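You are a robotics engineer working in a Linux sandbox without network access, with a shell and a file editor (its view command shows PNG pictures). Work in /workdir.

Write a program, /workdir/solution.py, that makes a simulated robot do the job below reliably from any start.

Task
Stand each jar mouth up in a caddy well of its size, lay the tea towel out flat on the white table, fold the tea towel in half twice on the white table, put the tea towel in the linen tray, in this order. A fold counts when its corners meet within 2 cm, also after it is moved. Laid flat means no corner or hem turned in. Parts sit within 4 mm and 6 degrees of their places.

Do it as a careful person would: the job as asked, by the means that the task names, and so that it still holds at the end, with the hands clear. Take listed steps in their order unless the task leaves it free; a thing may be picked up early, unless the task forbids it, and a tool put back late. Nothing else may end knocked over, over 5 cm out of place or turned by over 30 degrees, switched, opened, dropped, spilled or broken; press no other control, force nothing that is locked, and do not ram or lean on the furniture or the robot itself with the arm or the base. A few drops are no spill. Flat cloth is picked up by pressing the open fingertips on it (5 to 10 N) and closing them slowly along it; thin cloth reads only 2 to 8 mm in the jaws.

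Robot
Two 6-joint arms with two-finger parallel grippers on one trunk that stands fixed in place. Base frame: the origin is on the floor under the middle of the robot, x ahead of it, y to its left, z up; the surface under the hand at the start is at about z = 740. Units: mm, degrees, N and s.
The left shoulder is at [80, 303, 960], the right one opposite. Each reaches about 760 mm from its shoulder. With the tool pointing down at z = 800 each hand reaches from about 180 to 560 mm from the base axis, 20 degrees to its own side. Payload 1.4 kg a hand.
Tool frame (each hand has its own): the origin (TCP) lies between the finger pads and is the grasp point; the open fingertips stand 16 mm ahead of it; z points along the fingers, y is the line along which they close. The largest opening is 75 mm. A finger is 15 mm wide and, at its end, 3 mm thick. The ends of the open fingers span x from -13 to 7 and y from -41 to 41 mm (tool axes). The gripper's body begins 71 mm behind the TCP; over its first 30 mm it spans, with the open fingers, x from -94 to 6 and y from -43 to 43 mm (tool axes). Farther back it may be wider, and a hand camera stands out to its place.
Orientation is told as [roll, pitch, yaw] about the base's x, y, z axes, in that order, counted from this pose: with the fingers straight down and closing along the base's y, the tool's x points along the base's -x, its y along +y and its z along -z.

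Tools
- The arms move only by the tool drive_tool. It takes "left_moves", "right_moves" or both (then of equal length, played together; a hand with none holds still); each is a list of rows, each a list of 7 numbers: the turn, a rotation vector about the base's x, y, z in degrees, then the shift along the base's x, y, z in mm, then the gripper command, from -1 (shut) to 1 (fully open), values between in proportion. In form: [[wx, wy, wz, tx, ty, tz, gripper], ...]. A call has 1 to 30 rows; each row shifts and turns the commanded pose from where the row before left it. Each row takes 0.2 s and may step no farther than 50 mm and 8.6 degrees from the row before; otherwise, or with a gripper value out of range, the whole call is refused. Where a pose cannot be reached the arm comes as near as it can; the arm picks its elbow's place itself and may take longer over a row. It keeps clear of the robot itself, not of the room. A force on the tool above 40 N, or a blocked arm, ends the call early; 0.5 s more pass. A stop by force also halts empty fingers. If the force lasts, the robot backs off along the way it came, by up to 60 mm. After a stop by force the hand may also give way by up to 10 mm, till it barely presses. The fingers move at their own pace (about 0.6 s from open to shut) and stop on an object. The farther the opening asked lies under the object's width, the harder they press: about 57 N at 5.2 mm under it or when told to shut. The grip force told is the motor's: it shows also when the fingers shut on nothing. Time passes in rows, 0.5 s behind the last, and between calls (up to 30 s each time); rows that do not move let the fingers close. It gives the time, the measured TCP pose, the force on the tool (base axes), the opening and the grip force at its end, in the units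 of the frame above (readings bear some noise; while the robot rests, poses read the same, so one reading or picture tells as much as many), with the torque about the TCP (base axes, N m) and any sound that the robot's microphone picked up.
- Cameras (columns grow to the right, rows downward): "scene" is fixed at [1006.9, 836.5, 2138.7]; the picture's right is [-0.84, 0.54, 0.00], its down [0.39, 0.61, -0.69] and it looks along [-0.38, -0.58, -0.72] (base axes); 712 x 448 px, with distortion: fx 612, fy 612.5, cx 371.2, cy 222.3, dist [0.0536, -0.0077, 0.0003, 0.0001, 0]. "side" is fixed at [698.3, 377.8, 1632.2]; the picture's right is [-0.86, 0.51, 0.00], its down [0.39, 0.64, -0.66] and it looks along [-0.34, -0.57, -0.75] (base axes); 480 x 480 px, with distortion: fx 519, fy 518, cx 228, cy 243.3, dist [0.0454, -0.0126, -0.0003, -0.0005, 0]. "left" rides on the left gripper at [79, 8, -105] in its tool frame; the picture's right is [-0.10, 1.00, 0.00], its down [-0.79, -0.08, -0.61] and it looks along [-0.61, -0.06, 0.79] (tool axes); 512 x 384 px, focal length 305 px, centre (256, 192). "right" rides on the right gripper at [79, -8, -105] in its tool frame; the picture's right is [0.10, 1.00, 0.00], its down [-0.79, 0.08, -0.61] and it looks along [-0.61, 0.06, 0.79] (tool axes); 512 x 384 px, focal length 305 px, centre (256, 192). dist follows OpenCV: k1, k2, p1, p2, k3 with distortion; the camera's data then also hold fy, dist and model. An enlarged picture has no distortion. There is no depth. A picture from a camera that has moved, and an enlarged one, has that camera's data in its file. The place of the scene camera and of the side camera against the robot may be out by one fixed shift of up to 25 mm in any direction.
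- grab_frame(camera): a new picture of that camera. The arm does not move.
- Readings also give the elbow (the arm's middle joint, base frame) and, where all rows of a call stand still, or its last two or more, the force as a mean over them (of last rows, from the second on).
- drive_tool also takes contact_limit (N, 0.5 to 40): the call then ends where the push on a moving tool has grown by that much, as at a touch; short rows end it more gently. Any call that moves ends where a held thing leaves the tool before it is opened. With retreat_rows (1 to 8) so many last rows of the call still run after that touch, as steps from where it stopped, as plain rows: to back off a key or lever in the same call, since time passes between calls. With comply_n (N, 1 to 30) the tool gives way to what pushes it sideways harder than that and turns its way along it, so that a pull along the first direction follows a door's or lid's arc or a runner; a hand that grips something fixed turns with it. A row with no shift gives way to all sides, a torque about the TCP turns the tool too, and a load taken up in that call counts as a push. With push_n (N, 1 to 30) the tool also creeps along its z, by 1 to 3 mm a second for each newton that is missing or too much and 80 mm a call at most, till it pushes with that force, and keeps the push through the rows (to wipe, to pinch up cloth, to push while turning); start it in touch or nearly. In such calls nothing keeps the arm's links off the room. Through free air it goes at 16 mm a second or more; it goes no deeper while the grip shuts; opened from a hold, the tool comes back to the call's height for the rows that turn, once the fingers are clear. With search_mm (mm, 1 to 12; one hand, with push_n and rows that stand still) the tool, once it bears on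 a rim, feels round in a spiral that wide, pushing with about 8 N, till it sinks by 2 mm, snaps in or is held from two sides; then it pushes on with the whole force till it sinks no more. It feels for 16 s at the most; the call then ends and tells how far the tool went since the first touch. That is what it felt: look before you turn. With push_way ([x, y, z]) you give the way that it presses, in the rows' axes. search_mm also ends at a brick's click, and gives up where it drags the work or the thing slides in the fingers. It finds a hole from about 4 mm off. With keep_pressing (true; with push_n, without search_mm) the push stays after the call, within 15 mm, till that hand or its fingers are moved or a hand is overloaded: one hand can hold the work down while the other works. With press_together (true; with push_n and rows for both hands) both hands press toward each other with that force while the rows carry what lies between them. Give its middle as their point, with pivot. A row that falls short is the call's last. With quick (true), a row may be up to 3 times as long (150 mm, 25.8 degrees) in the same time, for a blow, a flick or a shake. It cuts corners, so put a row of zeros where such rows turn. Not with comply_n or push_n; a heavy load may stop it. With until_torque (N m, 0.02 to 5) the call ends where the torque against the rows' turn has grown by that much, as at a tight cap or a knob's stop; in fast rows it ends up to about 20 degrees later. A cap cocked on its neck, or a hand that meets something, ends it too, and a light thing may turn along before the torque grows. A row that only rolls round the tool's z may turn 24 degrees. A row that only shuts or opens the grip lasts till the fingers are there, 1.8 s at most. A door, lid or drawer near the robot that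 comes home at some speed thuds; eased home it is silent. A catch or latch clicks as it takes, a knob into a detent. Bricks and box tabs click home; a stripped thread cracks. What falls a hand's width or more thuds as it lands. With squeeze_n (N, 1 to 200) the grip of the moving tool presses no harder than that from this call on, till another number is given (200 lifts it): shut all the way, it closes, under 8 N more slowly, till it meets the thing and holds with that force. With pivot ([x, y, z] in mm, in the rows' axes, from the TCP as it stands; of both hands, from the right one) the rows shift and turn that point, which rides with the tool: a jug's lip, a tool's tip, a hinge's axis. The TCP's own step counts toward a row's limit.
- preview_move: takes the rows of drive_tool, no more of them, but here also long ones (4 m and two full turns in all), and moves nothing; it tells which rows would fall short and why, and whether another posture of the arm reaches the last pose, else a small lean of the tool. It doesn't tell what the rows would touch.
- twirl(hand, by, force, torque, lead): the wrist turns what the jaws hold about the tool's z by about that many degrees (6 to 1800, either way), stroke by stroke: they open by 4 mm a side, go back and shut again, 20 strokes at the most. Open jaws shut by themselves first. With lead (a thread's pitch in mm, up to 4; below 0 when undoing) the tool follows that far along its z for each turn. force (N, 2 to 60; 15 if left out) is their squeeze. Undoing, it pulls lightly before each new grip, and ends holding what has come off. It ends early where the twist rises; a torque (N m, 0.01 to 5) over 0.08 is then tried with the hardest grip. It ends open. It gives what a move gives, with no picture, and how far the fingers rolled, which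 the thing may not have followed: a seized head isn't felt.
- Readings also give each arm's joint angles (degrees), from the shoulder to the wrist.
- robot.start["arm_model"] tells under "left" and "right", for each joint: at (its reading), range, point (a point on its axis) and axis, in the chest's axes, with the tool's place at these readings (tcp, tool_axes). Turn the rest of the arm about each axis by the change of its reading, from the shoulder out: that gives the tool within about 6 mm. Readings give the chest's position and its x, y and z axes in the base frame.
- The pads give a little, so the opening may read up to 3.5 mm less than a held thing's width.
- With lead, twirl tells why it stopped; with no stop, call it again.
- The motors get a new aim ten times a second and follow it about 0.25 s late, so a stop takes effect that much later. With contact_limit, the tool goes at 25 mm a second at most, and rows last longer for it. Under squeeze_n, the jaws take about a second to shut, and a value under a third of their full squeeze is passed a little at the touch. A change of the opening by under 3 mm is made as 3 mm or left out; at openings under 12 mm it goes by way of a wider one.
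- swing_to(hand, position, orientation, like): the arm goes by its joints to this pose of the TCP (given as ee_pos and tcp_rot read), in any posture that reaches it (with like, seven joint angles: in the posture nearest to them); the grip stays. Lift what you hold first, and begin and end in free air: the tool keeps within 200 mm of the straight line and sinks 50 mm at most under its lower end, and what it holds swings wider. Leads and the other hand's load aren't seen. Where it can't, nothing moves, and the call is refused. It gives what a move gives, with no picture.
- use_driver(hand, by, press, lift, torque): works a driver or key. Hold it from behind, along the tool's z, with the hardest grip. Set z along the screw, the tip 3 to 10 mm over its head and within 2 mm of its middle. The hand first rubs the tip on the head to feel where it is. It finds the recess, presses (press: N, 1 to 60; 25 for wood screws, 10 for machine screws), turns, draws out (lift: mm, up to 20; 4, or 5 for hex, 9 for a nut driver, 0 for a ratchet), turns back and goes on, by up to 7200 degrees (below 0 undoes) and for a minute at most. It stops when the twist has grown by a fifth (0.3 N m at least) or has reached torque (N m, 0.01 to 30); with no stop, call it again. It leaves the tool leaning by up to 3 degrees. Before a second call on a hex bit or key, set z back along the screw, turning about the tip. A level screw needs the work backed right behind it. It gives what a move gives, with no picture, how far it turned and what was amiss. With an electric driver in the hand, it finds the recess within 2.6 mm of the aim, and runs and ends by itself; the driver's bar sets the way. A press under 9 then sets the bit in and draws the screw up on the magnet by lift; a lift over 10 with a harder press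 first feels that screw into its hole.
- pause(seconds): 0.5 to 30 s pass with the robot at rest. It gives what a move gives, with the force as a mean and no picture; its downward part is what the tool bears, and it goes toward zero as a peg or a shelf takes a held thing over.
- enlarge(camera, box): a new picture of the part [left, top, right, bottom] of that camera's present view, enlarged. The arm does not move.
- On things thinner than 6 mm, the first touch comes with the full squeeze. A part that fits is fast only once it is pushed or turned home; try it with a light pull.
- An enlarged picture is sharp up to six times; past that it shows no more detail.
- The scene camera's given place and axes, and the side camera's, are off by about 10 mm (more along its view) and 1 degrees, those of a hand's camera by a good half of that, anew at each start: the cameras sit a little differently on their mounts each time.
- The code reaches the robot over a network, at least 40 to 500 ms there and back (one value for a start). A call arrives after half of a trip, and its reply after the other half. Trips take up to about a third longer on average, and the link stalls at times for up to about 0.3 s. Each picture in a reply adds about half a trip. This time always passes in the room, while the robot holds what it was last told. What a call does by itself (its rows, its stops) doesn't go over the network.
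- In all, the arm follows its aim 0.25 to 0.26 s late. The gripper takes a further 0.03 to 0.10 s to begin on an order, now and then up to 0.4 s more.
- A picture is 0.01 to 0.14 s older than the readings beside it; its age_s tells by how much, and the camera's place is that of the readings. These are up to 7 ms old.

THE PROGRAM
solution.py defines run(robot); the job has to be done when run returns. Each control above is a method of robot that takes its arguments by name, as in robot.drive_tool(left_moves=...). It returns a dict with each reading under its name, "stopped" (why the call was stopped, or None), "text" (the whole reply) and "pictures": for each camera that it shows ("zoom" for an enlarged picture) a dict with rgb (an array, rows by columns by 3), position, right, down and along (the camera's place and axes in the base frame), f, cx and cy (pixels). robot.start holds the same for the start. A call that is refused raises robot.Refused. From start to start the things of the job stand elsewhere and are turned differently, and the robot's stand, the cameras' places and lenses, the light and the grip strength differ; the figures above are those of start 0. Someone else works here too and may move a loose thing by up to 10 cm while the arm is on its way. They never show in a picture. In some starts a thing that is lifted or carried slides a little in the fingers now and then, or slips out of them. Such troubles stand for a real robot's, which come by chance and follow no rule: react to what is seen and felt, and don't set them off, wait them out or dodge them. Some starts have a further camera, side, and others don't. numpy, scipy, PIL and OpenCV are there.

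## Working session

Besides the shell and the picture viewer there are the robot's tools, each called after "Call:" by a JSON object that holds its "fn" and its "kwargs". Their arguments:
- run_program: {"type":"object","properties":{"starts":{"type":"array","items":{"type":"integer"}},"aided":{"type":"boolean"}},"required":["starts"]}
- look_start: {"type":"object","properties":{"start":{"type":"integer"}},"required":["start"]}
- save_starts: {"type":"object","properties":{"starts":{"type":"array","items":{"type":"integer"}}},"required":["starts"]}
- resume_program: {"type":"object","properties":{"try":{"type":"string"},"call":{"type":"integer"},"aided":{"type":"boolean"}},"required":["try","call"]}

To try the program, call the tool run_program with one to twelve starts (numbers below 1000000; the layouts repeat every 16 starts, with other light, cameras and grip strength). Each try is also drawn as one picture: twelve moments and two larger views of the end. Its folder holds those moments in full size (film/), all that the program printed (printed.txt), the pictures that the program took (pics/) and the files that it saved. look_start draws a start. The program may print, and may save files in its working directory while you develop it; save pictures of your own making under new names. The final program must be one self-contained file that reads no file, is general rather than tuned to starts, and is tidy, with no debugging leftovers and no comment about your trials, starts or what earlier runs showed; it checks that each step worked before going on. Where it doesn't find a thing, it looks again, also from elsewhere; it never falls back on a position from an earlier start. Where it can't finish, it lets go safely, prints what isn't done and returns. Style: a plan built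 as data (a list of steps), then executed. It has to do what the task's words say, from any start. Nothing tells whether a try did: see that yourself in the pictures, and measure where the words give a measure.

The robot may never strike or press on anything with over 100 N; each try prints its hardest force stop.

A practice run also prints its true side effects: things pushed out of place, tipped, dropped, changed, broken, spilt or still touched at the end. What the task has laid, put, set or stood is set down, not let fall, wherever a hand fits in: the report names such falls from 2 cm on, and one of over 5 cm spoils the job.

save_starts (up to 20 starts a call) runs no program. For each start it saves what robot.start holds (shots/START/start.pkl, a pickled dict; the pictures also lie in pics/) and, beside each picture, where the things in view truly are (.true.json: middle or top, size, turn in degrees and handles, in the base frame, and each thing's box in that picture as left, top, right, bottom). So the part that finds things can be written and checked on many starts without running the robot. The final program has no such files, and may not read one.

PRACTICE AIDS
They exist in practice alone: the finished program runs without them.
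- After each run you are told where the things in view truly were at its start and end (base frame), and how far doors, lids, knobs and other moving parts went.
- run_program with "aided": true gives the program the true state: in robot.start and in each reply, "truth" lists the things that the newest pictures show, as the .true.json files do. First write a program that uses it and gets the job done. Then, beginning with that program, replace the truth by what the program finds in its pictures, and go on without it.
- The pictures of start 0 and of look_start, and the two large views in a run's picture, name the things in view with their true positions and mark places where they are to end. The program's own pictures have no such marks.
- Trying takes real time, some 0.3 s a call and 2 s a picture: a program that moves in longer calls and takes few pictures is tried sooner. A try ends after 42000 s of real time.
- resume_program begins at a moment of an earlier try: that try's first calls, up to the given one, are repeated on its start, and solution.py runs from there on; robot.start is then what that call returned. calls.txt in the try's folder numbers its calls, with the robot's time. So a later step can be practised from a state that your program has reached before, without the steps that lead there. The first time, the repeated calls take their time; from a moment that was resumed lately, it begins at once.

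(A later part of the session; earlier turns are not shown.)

View /workdir/view/a.png

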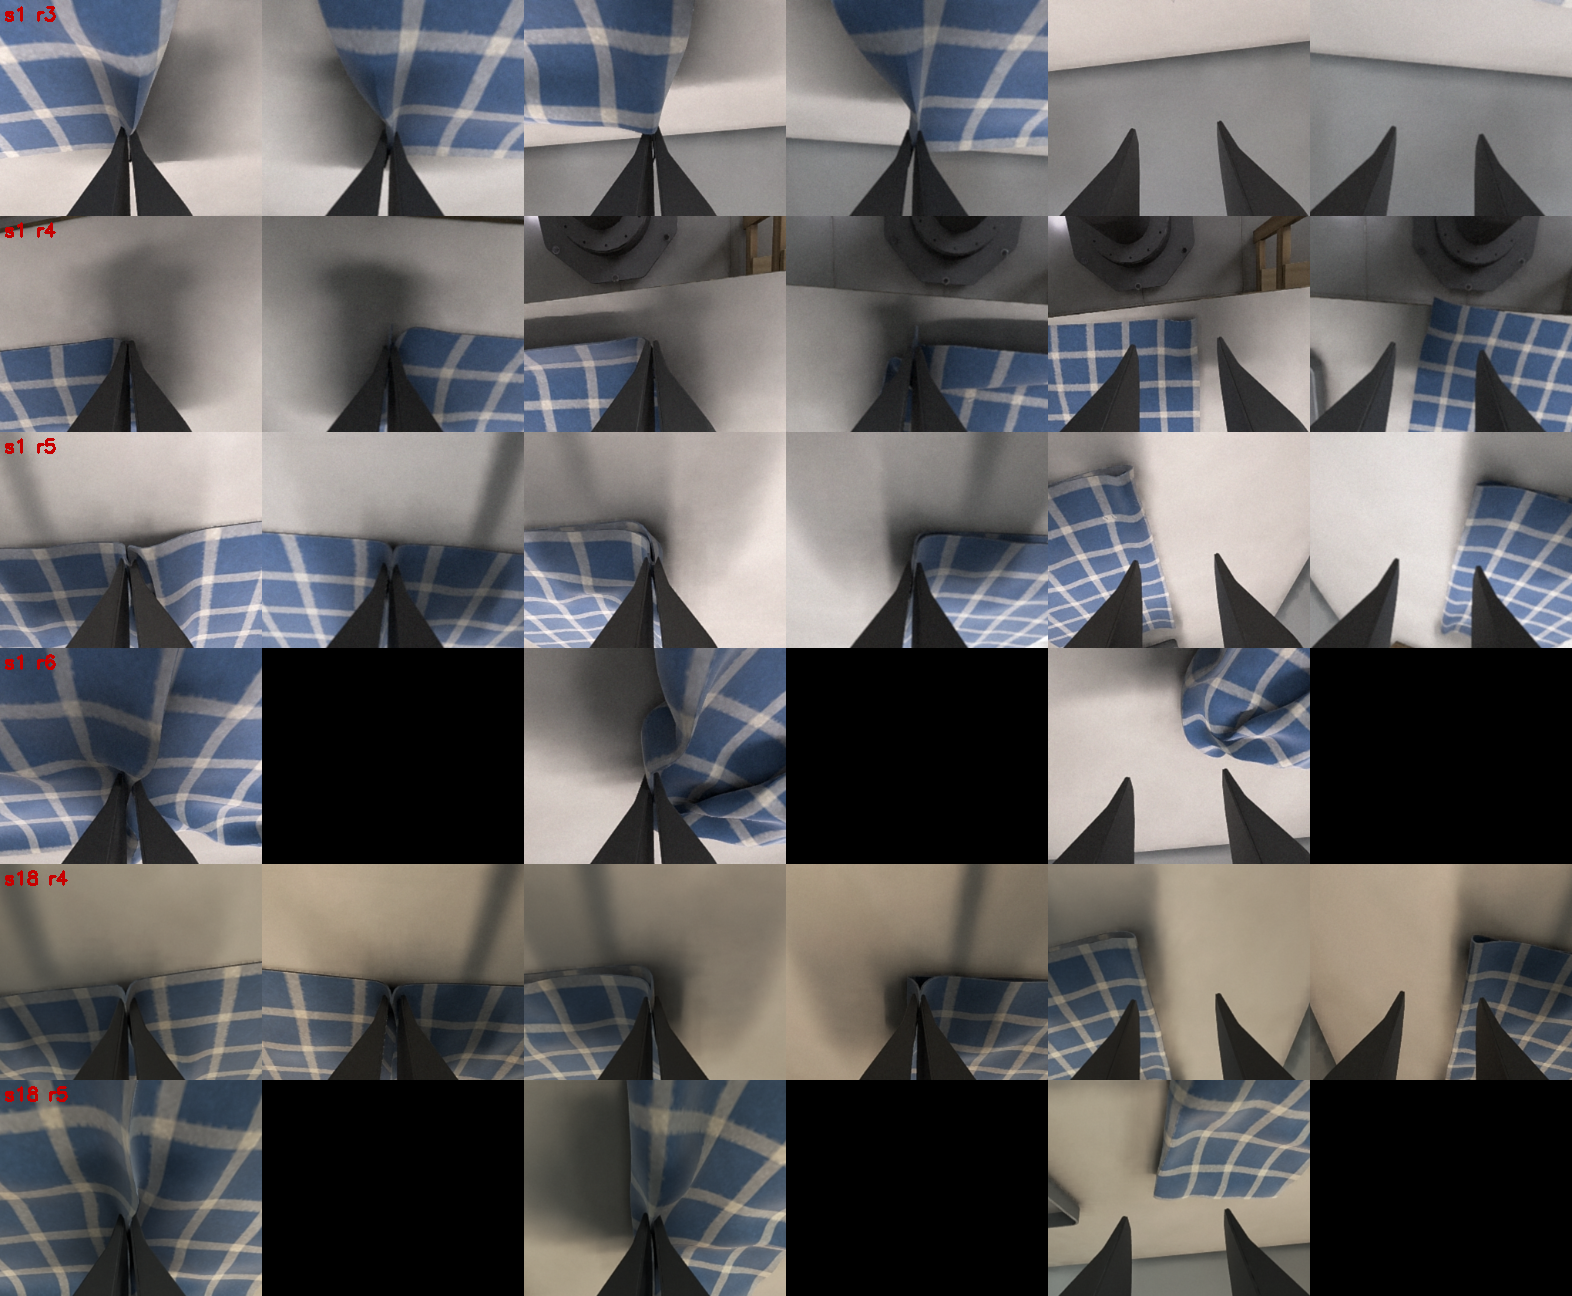

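```bash
cd /workdir
cat > dev/kit2.py <<'E'
def corners(st): return at_height(towel_truth(st,SPY),TABLE_Z)
def go(st,h):
    assert h.cost<1e3,h.cost
    try:
        for a,p in h.paths.items(): a.opening=h.kind.opening; st.travel(a,p[0],rest=2)
    except Trouble:
        st.park()
        for a,p in h.paths.items(): st.travel(a,p[0],rest=2)
def drag(st,moves,force=2.5,opening=20):
    """moves: {arm:(spot,shift)}"""
    kind=Pinch(opening,0,0.3,8,0); rig=st.rig
    h=Haul(st,[Pull(a,s+np.outer([0,.5,1],d),np.full(3,np.pi/2),10*UP) for a,(s,d) in moves.items()],kind); go(st,h)
    h.press(list(moves),force); goals={a:a.tip+d for a,(s,d) in moves.items()}; tell(st,'pressed',[a.force.round() for a in moves])
    for k in range(7):
        errs={a:at_height(g-a.tip,0.) for a,g in goals.items()}; say('  left',[e[:2].round(1) for e in errs.values()],[round(a.tip[2]-740,1) for a in errs],[a.force[2] for a in errs])
        aims={}
        for a,e in errs.items():
            if norm(e)>1.8:
                dq=a.shift_tip(a.joints,e)-a.joints; aims[a]=a.aim+np.outer([.4,.8,1,1],dq)
        if not aims or k==6: break
        rig.send(aims)
    rig.follow({a:[a.shift_tip(a.joints,z*UP) for z in (15,40,70)] for a in moves},speed=.4); tell(st,'dragged',[(d[:2]).round() for s,d in moves.values()])
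def closeups(st,points,label):
    for p in points:
        a=st.arms[p[1]<0]; vs=st.overlook([a],at_height(p,TABLE_Z)+square_steps(50,50),enlarged=True)
        for v in vs:
            im=np.zeros((234,312,3),np.uint8); k=min(312/v.rgb.shape[1],234/v.rgb.shape[0]); x=cv2.resize(v.rgb,None,fx=k,fy=k,interpolation=cv2.INTER_AREA)[:234,:312]; im[:x.shape[0],:x.shape[1]]=x[...,::-1]; cv2.putText(im,label,(3,14),0,.5,(0,0,220),1); FILM.append(im)
    film(st,None,[])
def arc_track(start,end,rise,drop):
    t=np.array([0,12,35,62,90,118,142,163,180])*DEG
    return start+np.outer((1-np.cos(t))/2,end-start)+np.outer(rise*np.sin(t)+drop*t/np.pi,UP)
def over(st,h,label,cam='scene'):
    say(label,'cost',round(h.cost,1),round(min(h.mutual_gap,999))); me=h.pulls[0].arm.name+'!'
    idle=[a for a in st.arms if a not in h.paths]
    if idle: st.park(*idle)
    go(st,h); mid=lambda k:np.mean([p.track[k] for p in h.pulls],0); box=surroundings([mid(0),at_height(mid(-1),TABLE_Z)],90,70)
    h.pinch(); tell(st,'closed',[(p.arm.tip-p.track[0]).round() for p in h.pulls]); film(st,surroundings(mid(0),100),[me,cam],label+' shut')
    top=5*SUBSTEPS; h.advance(SUBSTEPS+2,top); tell(st,'top'); film(st,box,[me,cam],'top')
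    h.advance(top,7*SUBSTEPS); film(st,box,[me,cam],'down')
    h.advance(7*SUBSTEPS,-2*SUBSTEPS-1); h.rig.settle({a:p[-2*SUBSTEPS-1] for a,p in h.paths.items()},within=2,tries=2); tell(st,'laid',[(p.arm.tip-p.track[-1]).round() for p in h.pulls]); film(st,box,[me,cam],'laid')
    h.release(); tell(st,'released'); film(st,box,[me,cam],'free')
def first_fold(st,roll=14,force=7):
    globals()['CREASE_ROLL']=roll; FIRST_FOLD_PINCH.force=force
    tw=see_towel(st,st.room.towel); c0=corners(st); h=best_haul(st,folds(st,tw,FIRST_FOLD_PINCH)); say(show_haul(h))
    go(st,h); h.pinch(); tell(st,'pinched',[(p.arm.tip-p.track[0]).round() for p in h.pulls]); h.carry(); h.release(); tell(st,'fold1')
    way=unit(at_height(sum(p.sweep for p in h.pulls),0.)); return [int(k) for k in np.argsort(c0@way)[:2]],way
def align(st,tops,way,short=4):
    c=corners(st); mid=c.mean(0); moves={}
    for k in tops: moves[st.arms[int(c[k,1]<mid[1])]]=(c[k]+25*way+25*unit(mid-c[k]),c[k^1]+short*way-c[k])
    drag(st,moves)
E
grep -n "kit" build.py; sed -i "s/'dev\/kit.py'/'dev\/kit.py','dev\/kit2.py'/; s/'kit.py'/'kit.py','kit2.py'/" build.py; grep -n "kit" build.py
sed -i 's/a=st.arms\[p\[1\]<0\]/a=st.arms[int(p[1]<0)]/' dev/kit2.py
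cat > dev/x_r.py <<'E'
def experiment(robot):
    st=restore(robot,'/workdir/runs/026_start1/t325.pk'); L,R=st.arms; tell(st,'start',list(st.cameras))
    tops,way=first_fold(st); closeups(st,corners(st)[tops],'fold1'); save(st,'folded')
    align(st,tops,way); closeups(st,corners(st)[tops],'aligned'); film(st,surroundings(corners(st),100),['scene'],'aligned'); save(st,'aligned')
    c=corners(st); a,b=sorted([c[k^1] for k in tops],key=lambda p:p[1]); w=unit(b-a); kind=Pinch(50,25,6,3,16,force=7,bulk=2)
    track=arc_track(a+28*w+85*way,b-28*w+85*way,105,kind.drop)
    over(st,Haul(st,[Pull(R,track,np.full(len(track),bearing(-w)),45*w+0*UP)],kind),'over')
E
cat > /tmp/e.py <<'E'
import sys; sys.path.insert(0,'/workdir/dev'); from ed import *
between('72_towel_haul.py','    def pinch(self):','    def advance(','''    def gather(self, arms):
        """Closes pressed fingers slowly along the cloth; where a flickering touch ends the call, it goes on."""
        rig, kind, aims = self.rig, self.kind, {}
        openings = np.append(np.linspace(kind.opening, 18.5, 5), [0, 0])
        for pull in self.pulls:
            arm, line = pull.arm, at_height(pull.arm.pose[1][:, 1], 0.0)
            inward = arm.shift_tip(arm.joints, -kind.lead * line * (line @ heading(pull.outward[0]))) - arm.joints
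            aims[arm] = arm.aim + np.outer(np.minimum(1.5 - 1.2 * openings / kind.opening, 1), inward)
        for _ in range(4):
            rows = openings < max(arm.width for arm in arms) + 3
            with suppress(Slip):
                rig.send({arm: aims[arm][rows] for arm in arms}, openings[rows])
            if all(arm.width < 3 or arm.grip_force > 35 for arm in arms):
                return

    def pinch(self):
        """Takes up the cloth, trying again and harder where the fingers catch too little."""
        rig, arms, kind = self.rig, list(self.paths), self.kind
        for attempt in range(4):
            self.press(arms, kind.force + 1.5 * attempt)
            self.gather(arms)
            arms = [arm for arm in arms if arm.width < kind.bulk]
            if not arms:
                return
            rig.follow({arm: [self.shifted(arm, SUBSTEPS, NEAR * UP)] for arm in arms}, speed=0.3)
            rig.set_jaws(dict.fromkeys(arms, kind.opening))
        raise Trouble("the fingers do not catch the towel")

''')
E
python3 /tmp/e.py; python3 build.py x_r.py; cat runs/026_start*/out.txt | dev/c.sh | grep "\] send \[" | sed 's/.*send //' | tr -d '[]' | xargs -n3 | awk '{printf "%s/%d ",$2,$3}' | fold -w 200; mkdir -p /tmp/fk_start1; cd /tmp/fk_start1; timeout 500 python3 /workdir/dev/fake.py 1 runs/026_start1/t325.pk 2>&1 | tail -5; ls -t /tmp/*start*/out.txt | head -1 | xargs tail -12 | cut -c1-200
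```

```text
5:    s+='\n\n'+''.join(open('/workdir/dev/'+f+'.py').read() for f in ('harness','jr','tw','kit'))+open('/workdir/dev/'+sys.argv[1]).read()
5:    s+='\n\n'+''.join(open('/workdir/dev/'+f+'.py').read() for f in ('harness','jr','tw','kit'))+open('/workdir/dev/'+sys.argv[1]).read()
2895 lines
2.7/17 7.0/11 2.3/59 4.7/7 2.7/27 2.0/51 3.1/7 2.3/60 1.6/60 2.0/59 2.3/24 3.1/7 6.6/6 2.3/13 2.0/21 2.3/59 2.3/8 3.9/59 8.7/8 0.0/46 8.7/13 2.4/25 1.8/40 2.4/24 2.1/52 2.7/13 3.3/49 4.2/58 3.9/23 29.
7/0 2.1/17 1.8/59 2.1/58 3.0/42 7.1/11 0.0/41 3.1/11 1.7/55 2.2/54 4.0/46 0.0/1 4.0/6 0.0/2 2.3/53 2.0/19 1.6/56 2.2/56 6.5/7 1.9/40 2.9/56 2.6/18 1.9/56 2.2/56 4.1/7 2.3/46 8.7/41 0.0/31 4.1/8 0.0/19
 1.8/20 2.3/54 2.8/11 2.5/16 0.5/2 6.4/8 8.3/10 2.3/42 0.0/42 3.7/17 0.0/41 0.0/41 0.0/41 2.8/19 2.8/21 2.5/12 2.3/55 2.3/55 2.3/54 1.8/48 2.1/54 6.5/15 2.1/44 2.1/44 2.1/54 0.0/10 2.9/10 2.3/54 2.1/1
5 2.1/54 2.1/46 7.8/9 2.6/16 3.1/54 8.6/8 2.3/44 2.1/55 0.0/43 8.6/38 0.0/40 0.0/38 0.0/42 2.6/15 1.8/56 0.0/18 2.3/13 1.8/56 7.0/45 2.1/19 2.9/34 2.6/15 7.3/5 2.6/39 2.3/53 2.6/10 1.3/41 0.0/43 0.0/4
3 0.0/38 2.1/43 2.1/56 2.7/43 7.2/46 2.0/55 4.1/13 0.0/42 1.8/48 1.9/54 2.1/19 2.4/37 2.1/54 3.7/55 2.3/51 2.2/26 7.4/10 7.7/9 4.6/39 6.7/9 2.6/34 3.3/54 0.0/34 3.0/7 2.2/16 2.2/44 1.9/46 1.9/43 0.0/1
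4 1.9/45 6.7/42 1.9/38 1.5/49 3.0/22 3.3/46 4.1/48 2.2/54 2.6/35 2.2/49 1.9/54 2.5/49 5.6/35 2.0/48 3.6/9 7.8/6 1.7/53 1.7/53 2.2/28 1.7/39 2.0/43 2.0/14 1.7/41 2.5/37 8.7/6 3.4/16 2.0/40 0.0/21 0.0/7
 [0 0s r0 c1] start ['scene', 'right', 'left', 'side'] [[498, -9, 5], [476, -156, 15], [518, -58, 59], [550, 125, 1]] [149, 194, 143, 116, 75, 290] 0.24 799.0 [(49.9, 0.1), (50.3, 0.1)]
Traceback (most recent call last):
  File "/workdir/solution.py", line 2762, in run
    try: experiment(SPY)
         ~~~~~~~~~~^^^^^
  File "/workdir/solution.py", line 2890, in experiment
    tops,way=first_fold(st); closeups(st,corners(st)[tops],'fold1'); save(st,'folded')
             ^^^^^^^^^^
NameError: name 'first_fold' is not defined

[0 0s r0 c1] END maxrss 112
```

```bash
cd /workdir; sed -i "s/'tw','kit')/'tw','kit','kit2')/" build.py; sed -i 's/if all(arm.width < 3 or arm.grip_force > 35 for arm in arms):/if all(arm.grip_force > 30 for arm in arms):/' src/72_towel_haul.py; python3 build.py x_r.py; cd /tmp/fk_start1; cat > /tmp/f2.py <<'E'
import re
s=open('/workdir/dev/fake.py').read(); print(s[s.index('pause=swing_to'):])
E
python3 /tmp/f2.py; cd /workdir; cp dev/x_r.py dev/x_smoke2.py; cat >> dev/x_smoke2.py <<'E'
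_k=[0]
def corners(st):
    _k[0]+=1
    return at_height([[640,150],[250,150],[250,-150],[640,-150]] if _k[0]==1 else [[370,150],[395,150],[395,-150],[370,-150]],740.)
E
python3 build.py x_smoke2.py; timeout 500 python3 /workdir/dev/fake.py 1 runs/026_start1/t325.pk 2>&1 | tail -5; ls -t /tmp/*start*/out.txt | head -1 | xargs tail -22 | cut -c1-100;  python3 build.py x_r.py
```

```text
2945 lines
pause=swing_to
os.makedirs('/tmp/fake_start'+sys.argv[1],exist_ok=True); os.chdir('/tmp/fake_start'+sys.argv[1])
G=runpy.run_path('/workdir/solution.py'); G['FRICTION_LAG'][:]=1e-6; G['FRICTION_PER_LOAD'][:]=0; G['SAG_PER_LOAD'][:]=0; G['GEAR_PLAY'][:]=0; g=G['run'].__globals__; mj=g['measure_jar']; g['measure_jar']=lambda v,k,f,a,*sp:(mj(v,k,f,a,*sp) and f,a,.5); mc=g['measure_caddy']; g['measure_caddy']=lambda *a:(mc(*a)[0],.5); g['Towel'].has_moved=lambda *a:False; G['run'](R(int(sys.argv[1])))

2949 lines
[0 0s r0 c1] start ['scene', 'right', 'left', 'side'] [[498, -9, 5], [476, -156, 15], [518, -58, 59]
[6 3s r7 c7] c1.4 gap57 r [457 -69]>[ 560 -123] l [451 165]>[560 111]
[18 28s r7 c7] pinched [array([ -1.,  -0., -25.]), array([ -3.,   1., -21.])] [[498, -9, 5], [476, -
[22 48s r7 c7] fold1 [[498, -9, 5], [476, -156, 15], [518, -58, 59], [550, 125, 1]] [149, 194, 143, 
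[26 53s r7 c8] SAVED folded after call 26
[30 67s r7 c8] pressed [array([ 0.,  0., -0.]), array([-0., -0., -0.])] [[498, -9, 5], [476, -156, 1
[30 67s r7 c8]   left [array([-21.,   0.]), array([-21.,   0.])] [np.float64(-8.9), np.float64(-8.9)
[31 68s r7 c8]   left [array([-0., -0.]), array([-0., -0.])] [np.float64(-8.9), np.float64(-8.9)] [n
[32 71s r7 c8] dragged [array([-21.,   0.]), array([-21.,   0.])] [[498, -9, 5], [476, -156, 15], [5
[37 77s r8 c8] SAVED aligned after call 37
[37 77s r8 c8] over cost 1.0 999
[47 91s r8 c8] closed [array([ -3.,  -1., -22.])] [[498, -9, 5], [476, -156, 15], [518, -58, 59], [5
[50 93s r8 c8] top [[498, -9, 5], [476, -156, 15], [518, -58, 59], [550, 125, 1]] [149, 194, 143, 11
[56 97s r8 c9] laid [array([ 0.,  0., -0.])] [[498, -9, 5], [476, -156, 15], [518, -58, 59], [550, 1
[60 99s r8 c9] released [[498, -9, 5], [476, -156, 15], [518, -58, 59], [550, 125, 1]] [149, 194, 14
[62 99s r8 c9] END maxrss 294
2945 lines
```

```bash
cd /workdir; tail -8 solution.py | head -3
```

```text
    drag(st,moves)
def experiment(robot):
    st=restore(robot,'/workdir/runs/026_start1/t325.pk'); L,R=st.arms; tell(st,'start',list(st.cameras))
```

Call:
{"fn": "resume_program", "kwargs": {"try": "026_start1", "call": 325, "aided": true}}

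```text
start 1: the program ran to its end; ended at 801 s after 64 calls; force stops 0; side effects: none; picture: runs/027_start1/film.png
truly, at the start (base frame, mm): jar caddy middle [563.0, 397.0, 757.0], turned -108.0 degrees; small washed jar middle [315.0, 358.0, 773.0], turned 122.0 degrees; small washed jar middle [332.0, 94.0, 773.0], turned -70.0 degrees; large washed jar middle [498.0, 188.0, 787.0], turned 0.0 degrees; large washed jar middle [415.0, 139.0, 787.0], turned -31.0 degrees; tea towel middle [500.0, -30.0, 761.0], its own corners [[495.0, -18.0, 745.0], [471.0, -165.0, 755.0], [515.0, -67.0, 799.0], [549.0, 115.0, 741.0]], 24% lying open; white table top [542.0, -35.0, 740.0], turned 90.0 degrees; tray top [442.0, -355.0, 744.0], turned -90.0 degrees; linen tray middle [442.0, -355.0, 752.0], turned -90.0 degrees
truly, at the end (base frame, mm): jar caddy middle [559.0, 400.0, 757.0], turned -108.0 degrees; small washed jar middle [512.0, 415.0, 783.0], turned 52.0 degrees; small washed jar middle [453.0, 433.0, 783.0], turned -5.0 degrees; large washed jar middle [581.0, 392.0, 797.0], turned 5.0 degrees; large washed jar middle [655.0, 369.0, 797.0], turned -1.0 degrees; tea towel middle [444.0, 46.0, 746.0], its own corners [[345.0, 154.0, 741.0], [377.0, 154.0, 743.0], [376.0, 151.0, 748.0], [336.0, -107.0, 743.0]], 38% lying open; white table top [542.0, -35.0, 740.0], turned 90.0 degrees; tray top [442.0, -355.0, 744.0], turned -90.0 degrees
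```

```bash
cd /workdir; dev/r.sh
```

```text
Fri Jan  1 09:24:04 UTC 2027
runs/027_start1/
[0 0s] start [scene right left side] [[663 149 7] [270 176 1] [246 -127 1] [640 -164 3]] [393 395 314 304 499 502] 0.99 749.0 [49.9 0.1 50.3 0.1]
[6 671s] c1.3 gap81 r [ 430 -133]>[ 562 -146] l [445 147]>[562 134]
[16 711s] pinched [[ 1 -0 -1] [-0 1 -3]] [[643 153 7] [285 177 1] [267 -135 1] [624 -161 1]] [358 357 314 311 473 478] 0.92 757.0 [2.7 16.7 2.3 50.2]
[20 724s] fold1 [[374 153 1] [405 150 3] [408 -156 5] [380 -163 7]] [31 28 316 306 310 314] 0.56 758.0 [46.0 0.0 45.6 0.0]
[28 745s] pressed [[-1 -0 6] [ 2 -1 7]] [[374 154 1] [406 153 3] [409 -156 2] [380 -164 3]] [32 30 318 309 311 318] 0.56 758.0 [19.9 0.1 19.5 0.2]
[28 745s] left [[-23.9 -7.3] [-27 2.6]] [np.float64-0.7 np.float64-2.2] [np.float646.3 np.float647.4]
[29 746s] left [[-18.3 -6.9] [-17.5 2.1]] [np.float64-0.1 np.float64-1.6] [np.float649.1 np.float649.4]
[30 748s] left [[-2.4 -3.2] [-4.3 2.8]] [np.float640.4 np.float64-1.2] [np.float648.3 np.float648.1]
[31 749s] left [[-1.7 -1.9] [-2.1 2.3]] [np.float640.8 np.float64-1.0] [np.float648.4 np.float648.7]
[32 751s] left [[-1.1 -1.2] [-1.7 1.9]] [np.float640.7 np.float64-1.0] [np.float649.7 np.float648.8]
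[33 752s] left [[-1.1 -1.1] [-0.5 1.4]] [np.float640.7 np.float64-0.9] [np.float648.8 np.float6410.4]
[34 754s] dragged [[-24 -7] [-27 3]] [[347 151 1] [379 154 4] [386 -159 4] [357 -165 6]] [32 29 316 313 312 319] 0.54 758.0 [19.9 0.0 19.5 0.1]
[39 760s] over cost 0.9 999
[49 786s] closed [[ 9 -7 1]] [[346 144 1] [377 145 4] [409 -154 32] [360 -170 5]] [31 57 314 301 306 314] 0.53 772.0 [19.9 0.1 2.0 18.4]
[52 789s] top [[346 144 1] [377 145 4] [389 -21 128] [357 -168 6]] [31 193 312 207 212 312] 0.47 869.0 [19.9 0.0 2.0 18.3]
[58 795s] laid [[0 1 0]] [[346 144 1] [377 145 4] [385 139 22] [344 -112 2]] [31 254 256 20 44 258] 0.36 781.0 [19.9 0.1 2.0 18.7]
[62 800s] released [[346 161 1] [378 162 3] [377 159 8] [340 -100 3]] [32 261 261 5 31 264] 0.38 776.0 [19.9 0.0 50.3 0.0]
[64 800s] END maxrss 293
```

View /workdir/view/a.png

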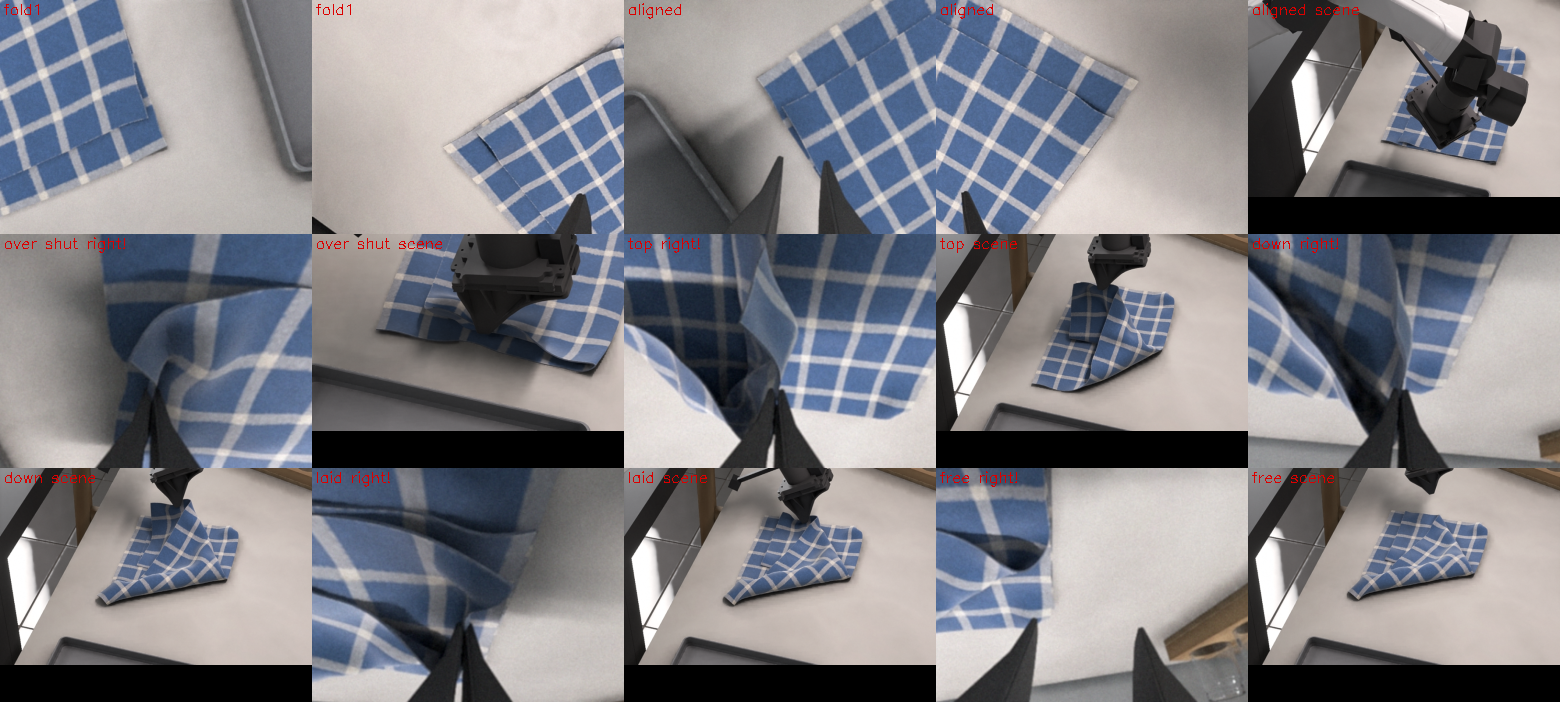

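```bash
cd /workdir
cat >> dev/kit2.py <<'E'
def cants(st): return [(a.name[0],round(a.pose[1][2,1]/DEG,1),(a.tip-[0,0,740]).round(1),a.force.round(),a.width,a.grip_force) for a in st.arms if a.tip[2]<770]
def second_fold(st,way,shares,kind):
    c=corners(st); a,b=(c[0]+c[1])/2,(c[2]+c[3])/2; m=(a+b)/2; options=[]; u=left_of(unit(b-a)); u*=np.sign(u@way)
    for s in (1,-1):
        g=m+np.outer(shares[::s],u); options+=lays(st,g,[left_of(s*u)]*len(g),s*u,(190,155),kind)
    h=best_haul(st,options,5); say(show_haul(h)); return h
def show_run(st,h,label,cam='scene',pinch=None):
    mes=[p.arm.name+'!' for p in h.pulls]; mid=lambda k:np.mean([p.track[k] for p in h.pulls],0)
    idle=[a for a in st.arms if a not in h.paths]
    if idle: st.park(*idle)
    go(st,h); h.press(list(h.paths),h.kind.force); say('pressed',cants(st)); (pinch or h.gather)(list(h.paths)); tell(st,'closed',cants(st)); film(st,surroundings(mid(0),130),mes,label+' shut')
    top=(TOP+1)*SUBSTEPS; h.advance(SUBSTEPS+2,top); tell(st,'top'); film(st,surroundings(at_height(mid(TOP),TABLE_Z),100,170),['scene','side'],'top')
    h.advance(top,top+2*SUBSTEPS+2); tell(st,'touch'); film(st,surroundings(at_height(mid(TOP+2),TABLE_Z),120,120),['side'],'touch')
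    h.advance(top+2*SUBSTEPS+2,-2*SUBSTEPS-1); h.rig.settle({a:p[-2*SUBSTEPS-1] for a,p in h.paths.items()},within=6,tries=1); tell(st,'laid'); end=surroundings(at_height(mid(-3),TABLE_Z),125)
    h.release(); c=tell(st,'released'); film(st,end,mes+[cam],'free'); return c
E
cat > dev/x_r.py <<'E'
def experiment(robot):
    st=restore(robot,'/workdir/runs/026_start1/t325.pk'); L,R=st.arms
    tops,way=first_fold(st,0); save(st,'folded')
    SECOND_FOLD_PINCH.force,SECOND_FOLD_PINCH.drag,SECOND_FOLD_PINCH.opening=16,120,50
    show_run(st,second_fold(st,way,[22,160],SECOND_FOLD_PINCH),'L2')
E
cat > dev/smoke.sh <<'E'
#!/bin/bash
cd /workdir; cp dev/x_r.py dev/x_smoke2.py; cat >> dev/x_smoke2.py <<'F'
_k=[0]
def corners(st):
    _k[0]+=1
    return at_height([[640,150],[250,150],[250,-150],[640,-150]] if _k[0]==1 else [[389,150],[391,150],[393,-157],[393,-160]],740.)
F
python3 build.py x_smoke2.py; timeout 500 python3 dev/fake.py 1 runs/026_start1/t325.pk 2>&1 | tail -5; cat /tmp/fake_start1/out.txt | grep -v "^\[.*\[\[" | tail -${1:-8} | cut -c1-160;  python3 build.py x_r.py
E
chmod +x dev/smoke.sh; dev/smoke.sh
```

```text
2962 lines
    h=best_haul(st,options,5); say(show_haul(h)); return h
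                                   ~~~~~~~~~^^^
  File "/workdir/solution.py", line 2806, in show_haul
    return 'c%.1f gap%.0f '%(h.cost,min(h.mutual_gap,999))+' '.join('%s %s>%s'%(p.arm.name[0],p.track[0,:2].astype(int),p.track[-1,:2].astype(int)) for p in h.p
                             ^^^^^^
AttributeError: 'NoneType' object has no attribute 'cost'

[22 48s r51 c52] END maxrss 294
2958 lines
```

Call:
{"fn": "resume_program", "kwargs": {"try": "026_start1", "call": 325, "aided": true}}

```text
start 1: the program ran to its end; ended at 719 s after 20 calls; force stops 0; side effects: none; picture: runs/028_start1/film.png
truly, at the start (base frame, mm): jar caddy middle [563.0, 397.0, 757.0], turned -108.0 degrees; small washed jar middle [315.0, 358.0, 773.0], turned 122.0 degrees; small washed jar middle [332.0, 94.0, 773.0], turned -70.0 degrees; large washed jar middle [498.0, 188.0, 787.0], turned 0.0 degrees; large washed jar middle [415.0, 139.0, 787.0], turned -31.0 degrees; tea towel middle [500.0, -30.0, 761.0], its own corners [[495.0, -18.0, 745.0], [471.0, -165.0, 755.0], [515.0, -67.0, 799.0], [549.0, 115.0, 741.0]], 24% lying open; white table top [542.0, -35.0, 740.0], turned 90.0 degrees; tray top [442.0, -355.0, 744.0], turned -90.0 degrees; linen tray middle [442.0, -355.0, 752.0], turned -90.0 degrees
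truly, at the end (base frame, mm): jar caddy middle [559.0, 400.0, 757.0], turned -108.0 degrees; small washed jar middle [512.0, 415.0, 783.0], turned 52.0 degrees; small washed jar middle [453.0, 433.0, 783.0], turned -5.0 degrees; large washed jar middle [581.0, 392.0, 797.0], turned 5.0 degrees; large washed jar middle [655.0, 369.0, 797.0], turned -1.0 degrees; tea towel middle [481.0, -10.0, 742.0], its own corners [[383.0, 142.0, 741.0], [403.0, 154.0, 741.0], [382.0, -156.0, 741.0], [392.0, -174.0, 746.0]], 52% lying open; white table top [542.0, -35.0, 740.0], turned 90.0 degrees; tray top [442.0, -355.0, 744.0], turned -90.0 degrees; linen tray middle [442.0, -355.0, 752.0], turned -90.0 degrees; pipe lamp leaflet middle [537.0, -250.0, 543.0], turned -90.0 degrees
```

```bash
cd /workdir; dev/r.sh
```

```text
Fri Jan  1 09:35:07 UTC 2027
runs/028_start1/
[6 671s] c1.3 gap82 r [ 443 -133]>[ 562 -146] l [459 147]>[562 134]
[16 706s] pinched [[ 2 0 -1] [-5 -0 -4]] [[631 161 7] [300 179 1] [269 -134 1] [625 -155 2]] [330 355 316 313 466 465] 0.88 758.0 [2.7 13.6 2.3 36.7]
[20 719s] fold1 [[384 150 1] [404 162 1] [386 -148 1] [397 -166 6]] [23 21 316 310 298 328] 0.52 756.0 [46.0 0.0 46.0 0.0]
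Traceback most recent call last:
 File "solution.py" line 2762 in run
 try: experimentSPY
 ~~~~~~~~~~^^^^^
 File "solution.py" line 2957 in experiment
 show_runst second_foldst way [22 160] SECOND_FOLD_PINCH L2
 ~~~~~~~~~~~^^^^^^^^^^^^^^^^^^^^^^^^^^^^^^^^^^^
 File "solution.py" line 2943 in second_fold
 h=best_haulst options 5; sayshow_haulh; return h
 ~~~~~~~~~^^^
 File "solution.py" line 2806 in show_haul
 return c%.1f gap%.0f %h.cost minh.mutual_gap 999+ .join%s %s>%s%p.arm.name[0] p.track[0 :2].astypeint p.track[-1 :2].astypeint for p in h.pulls
 ^^^^^^
AttributeError: NoneType object has no attribute cost

[20 719s] END maxrss 293cp: cannot stat 'runs/028_start1//film1.png': No such file or directory
```

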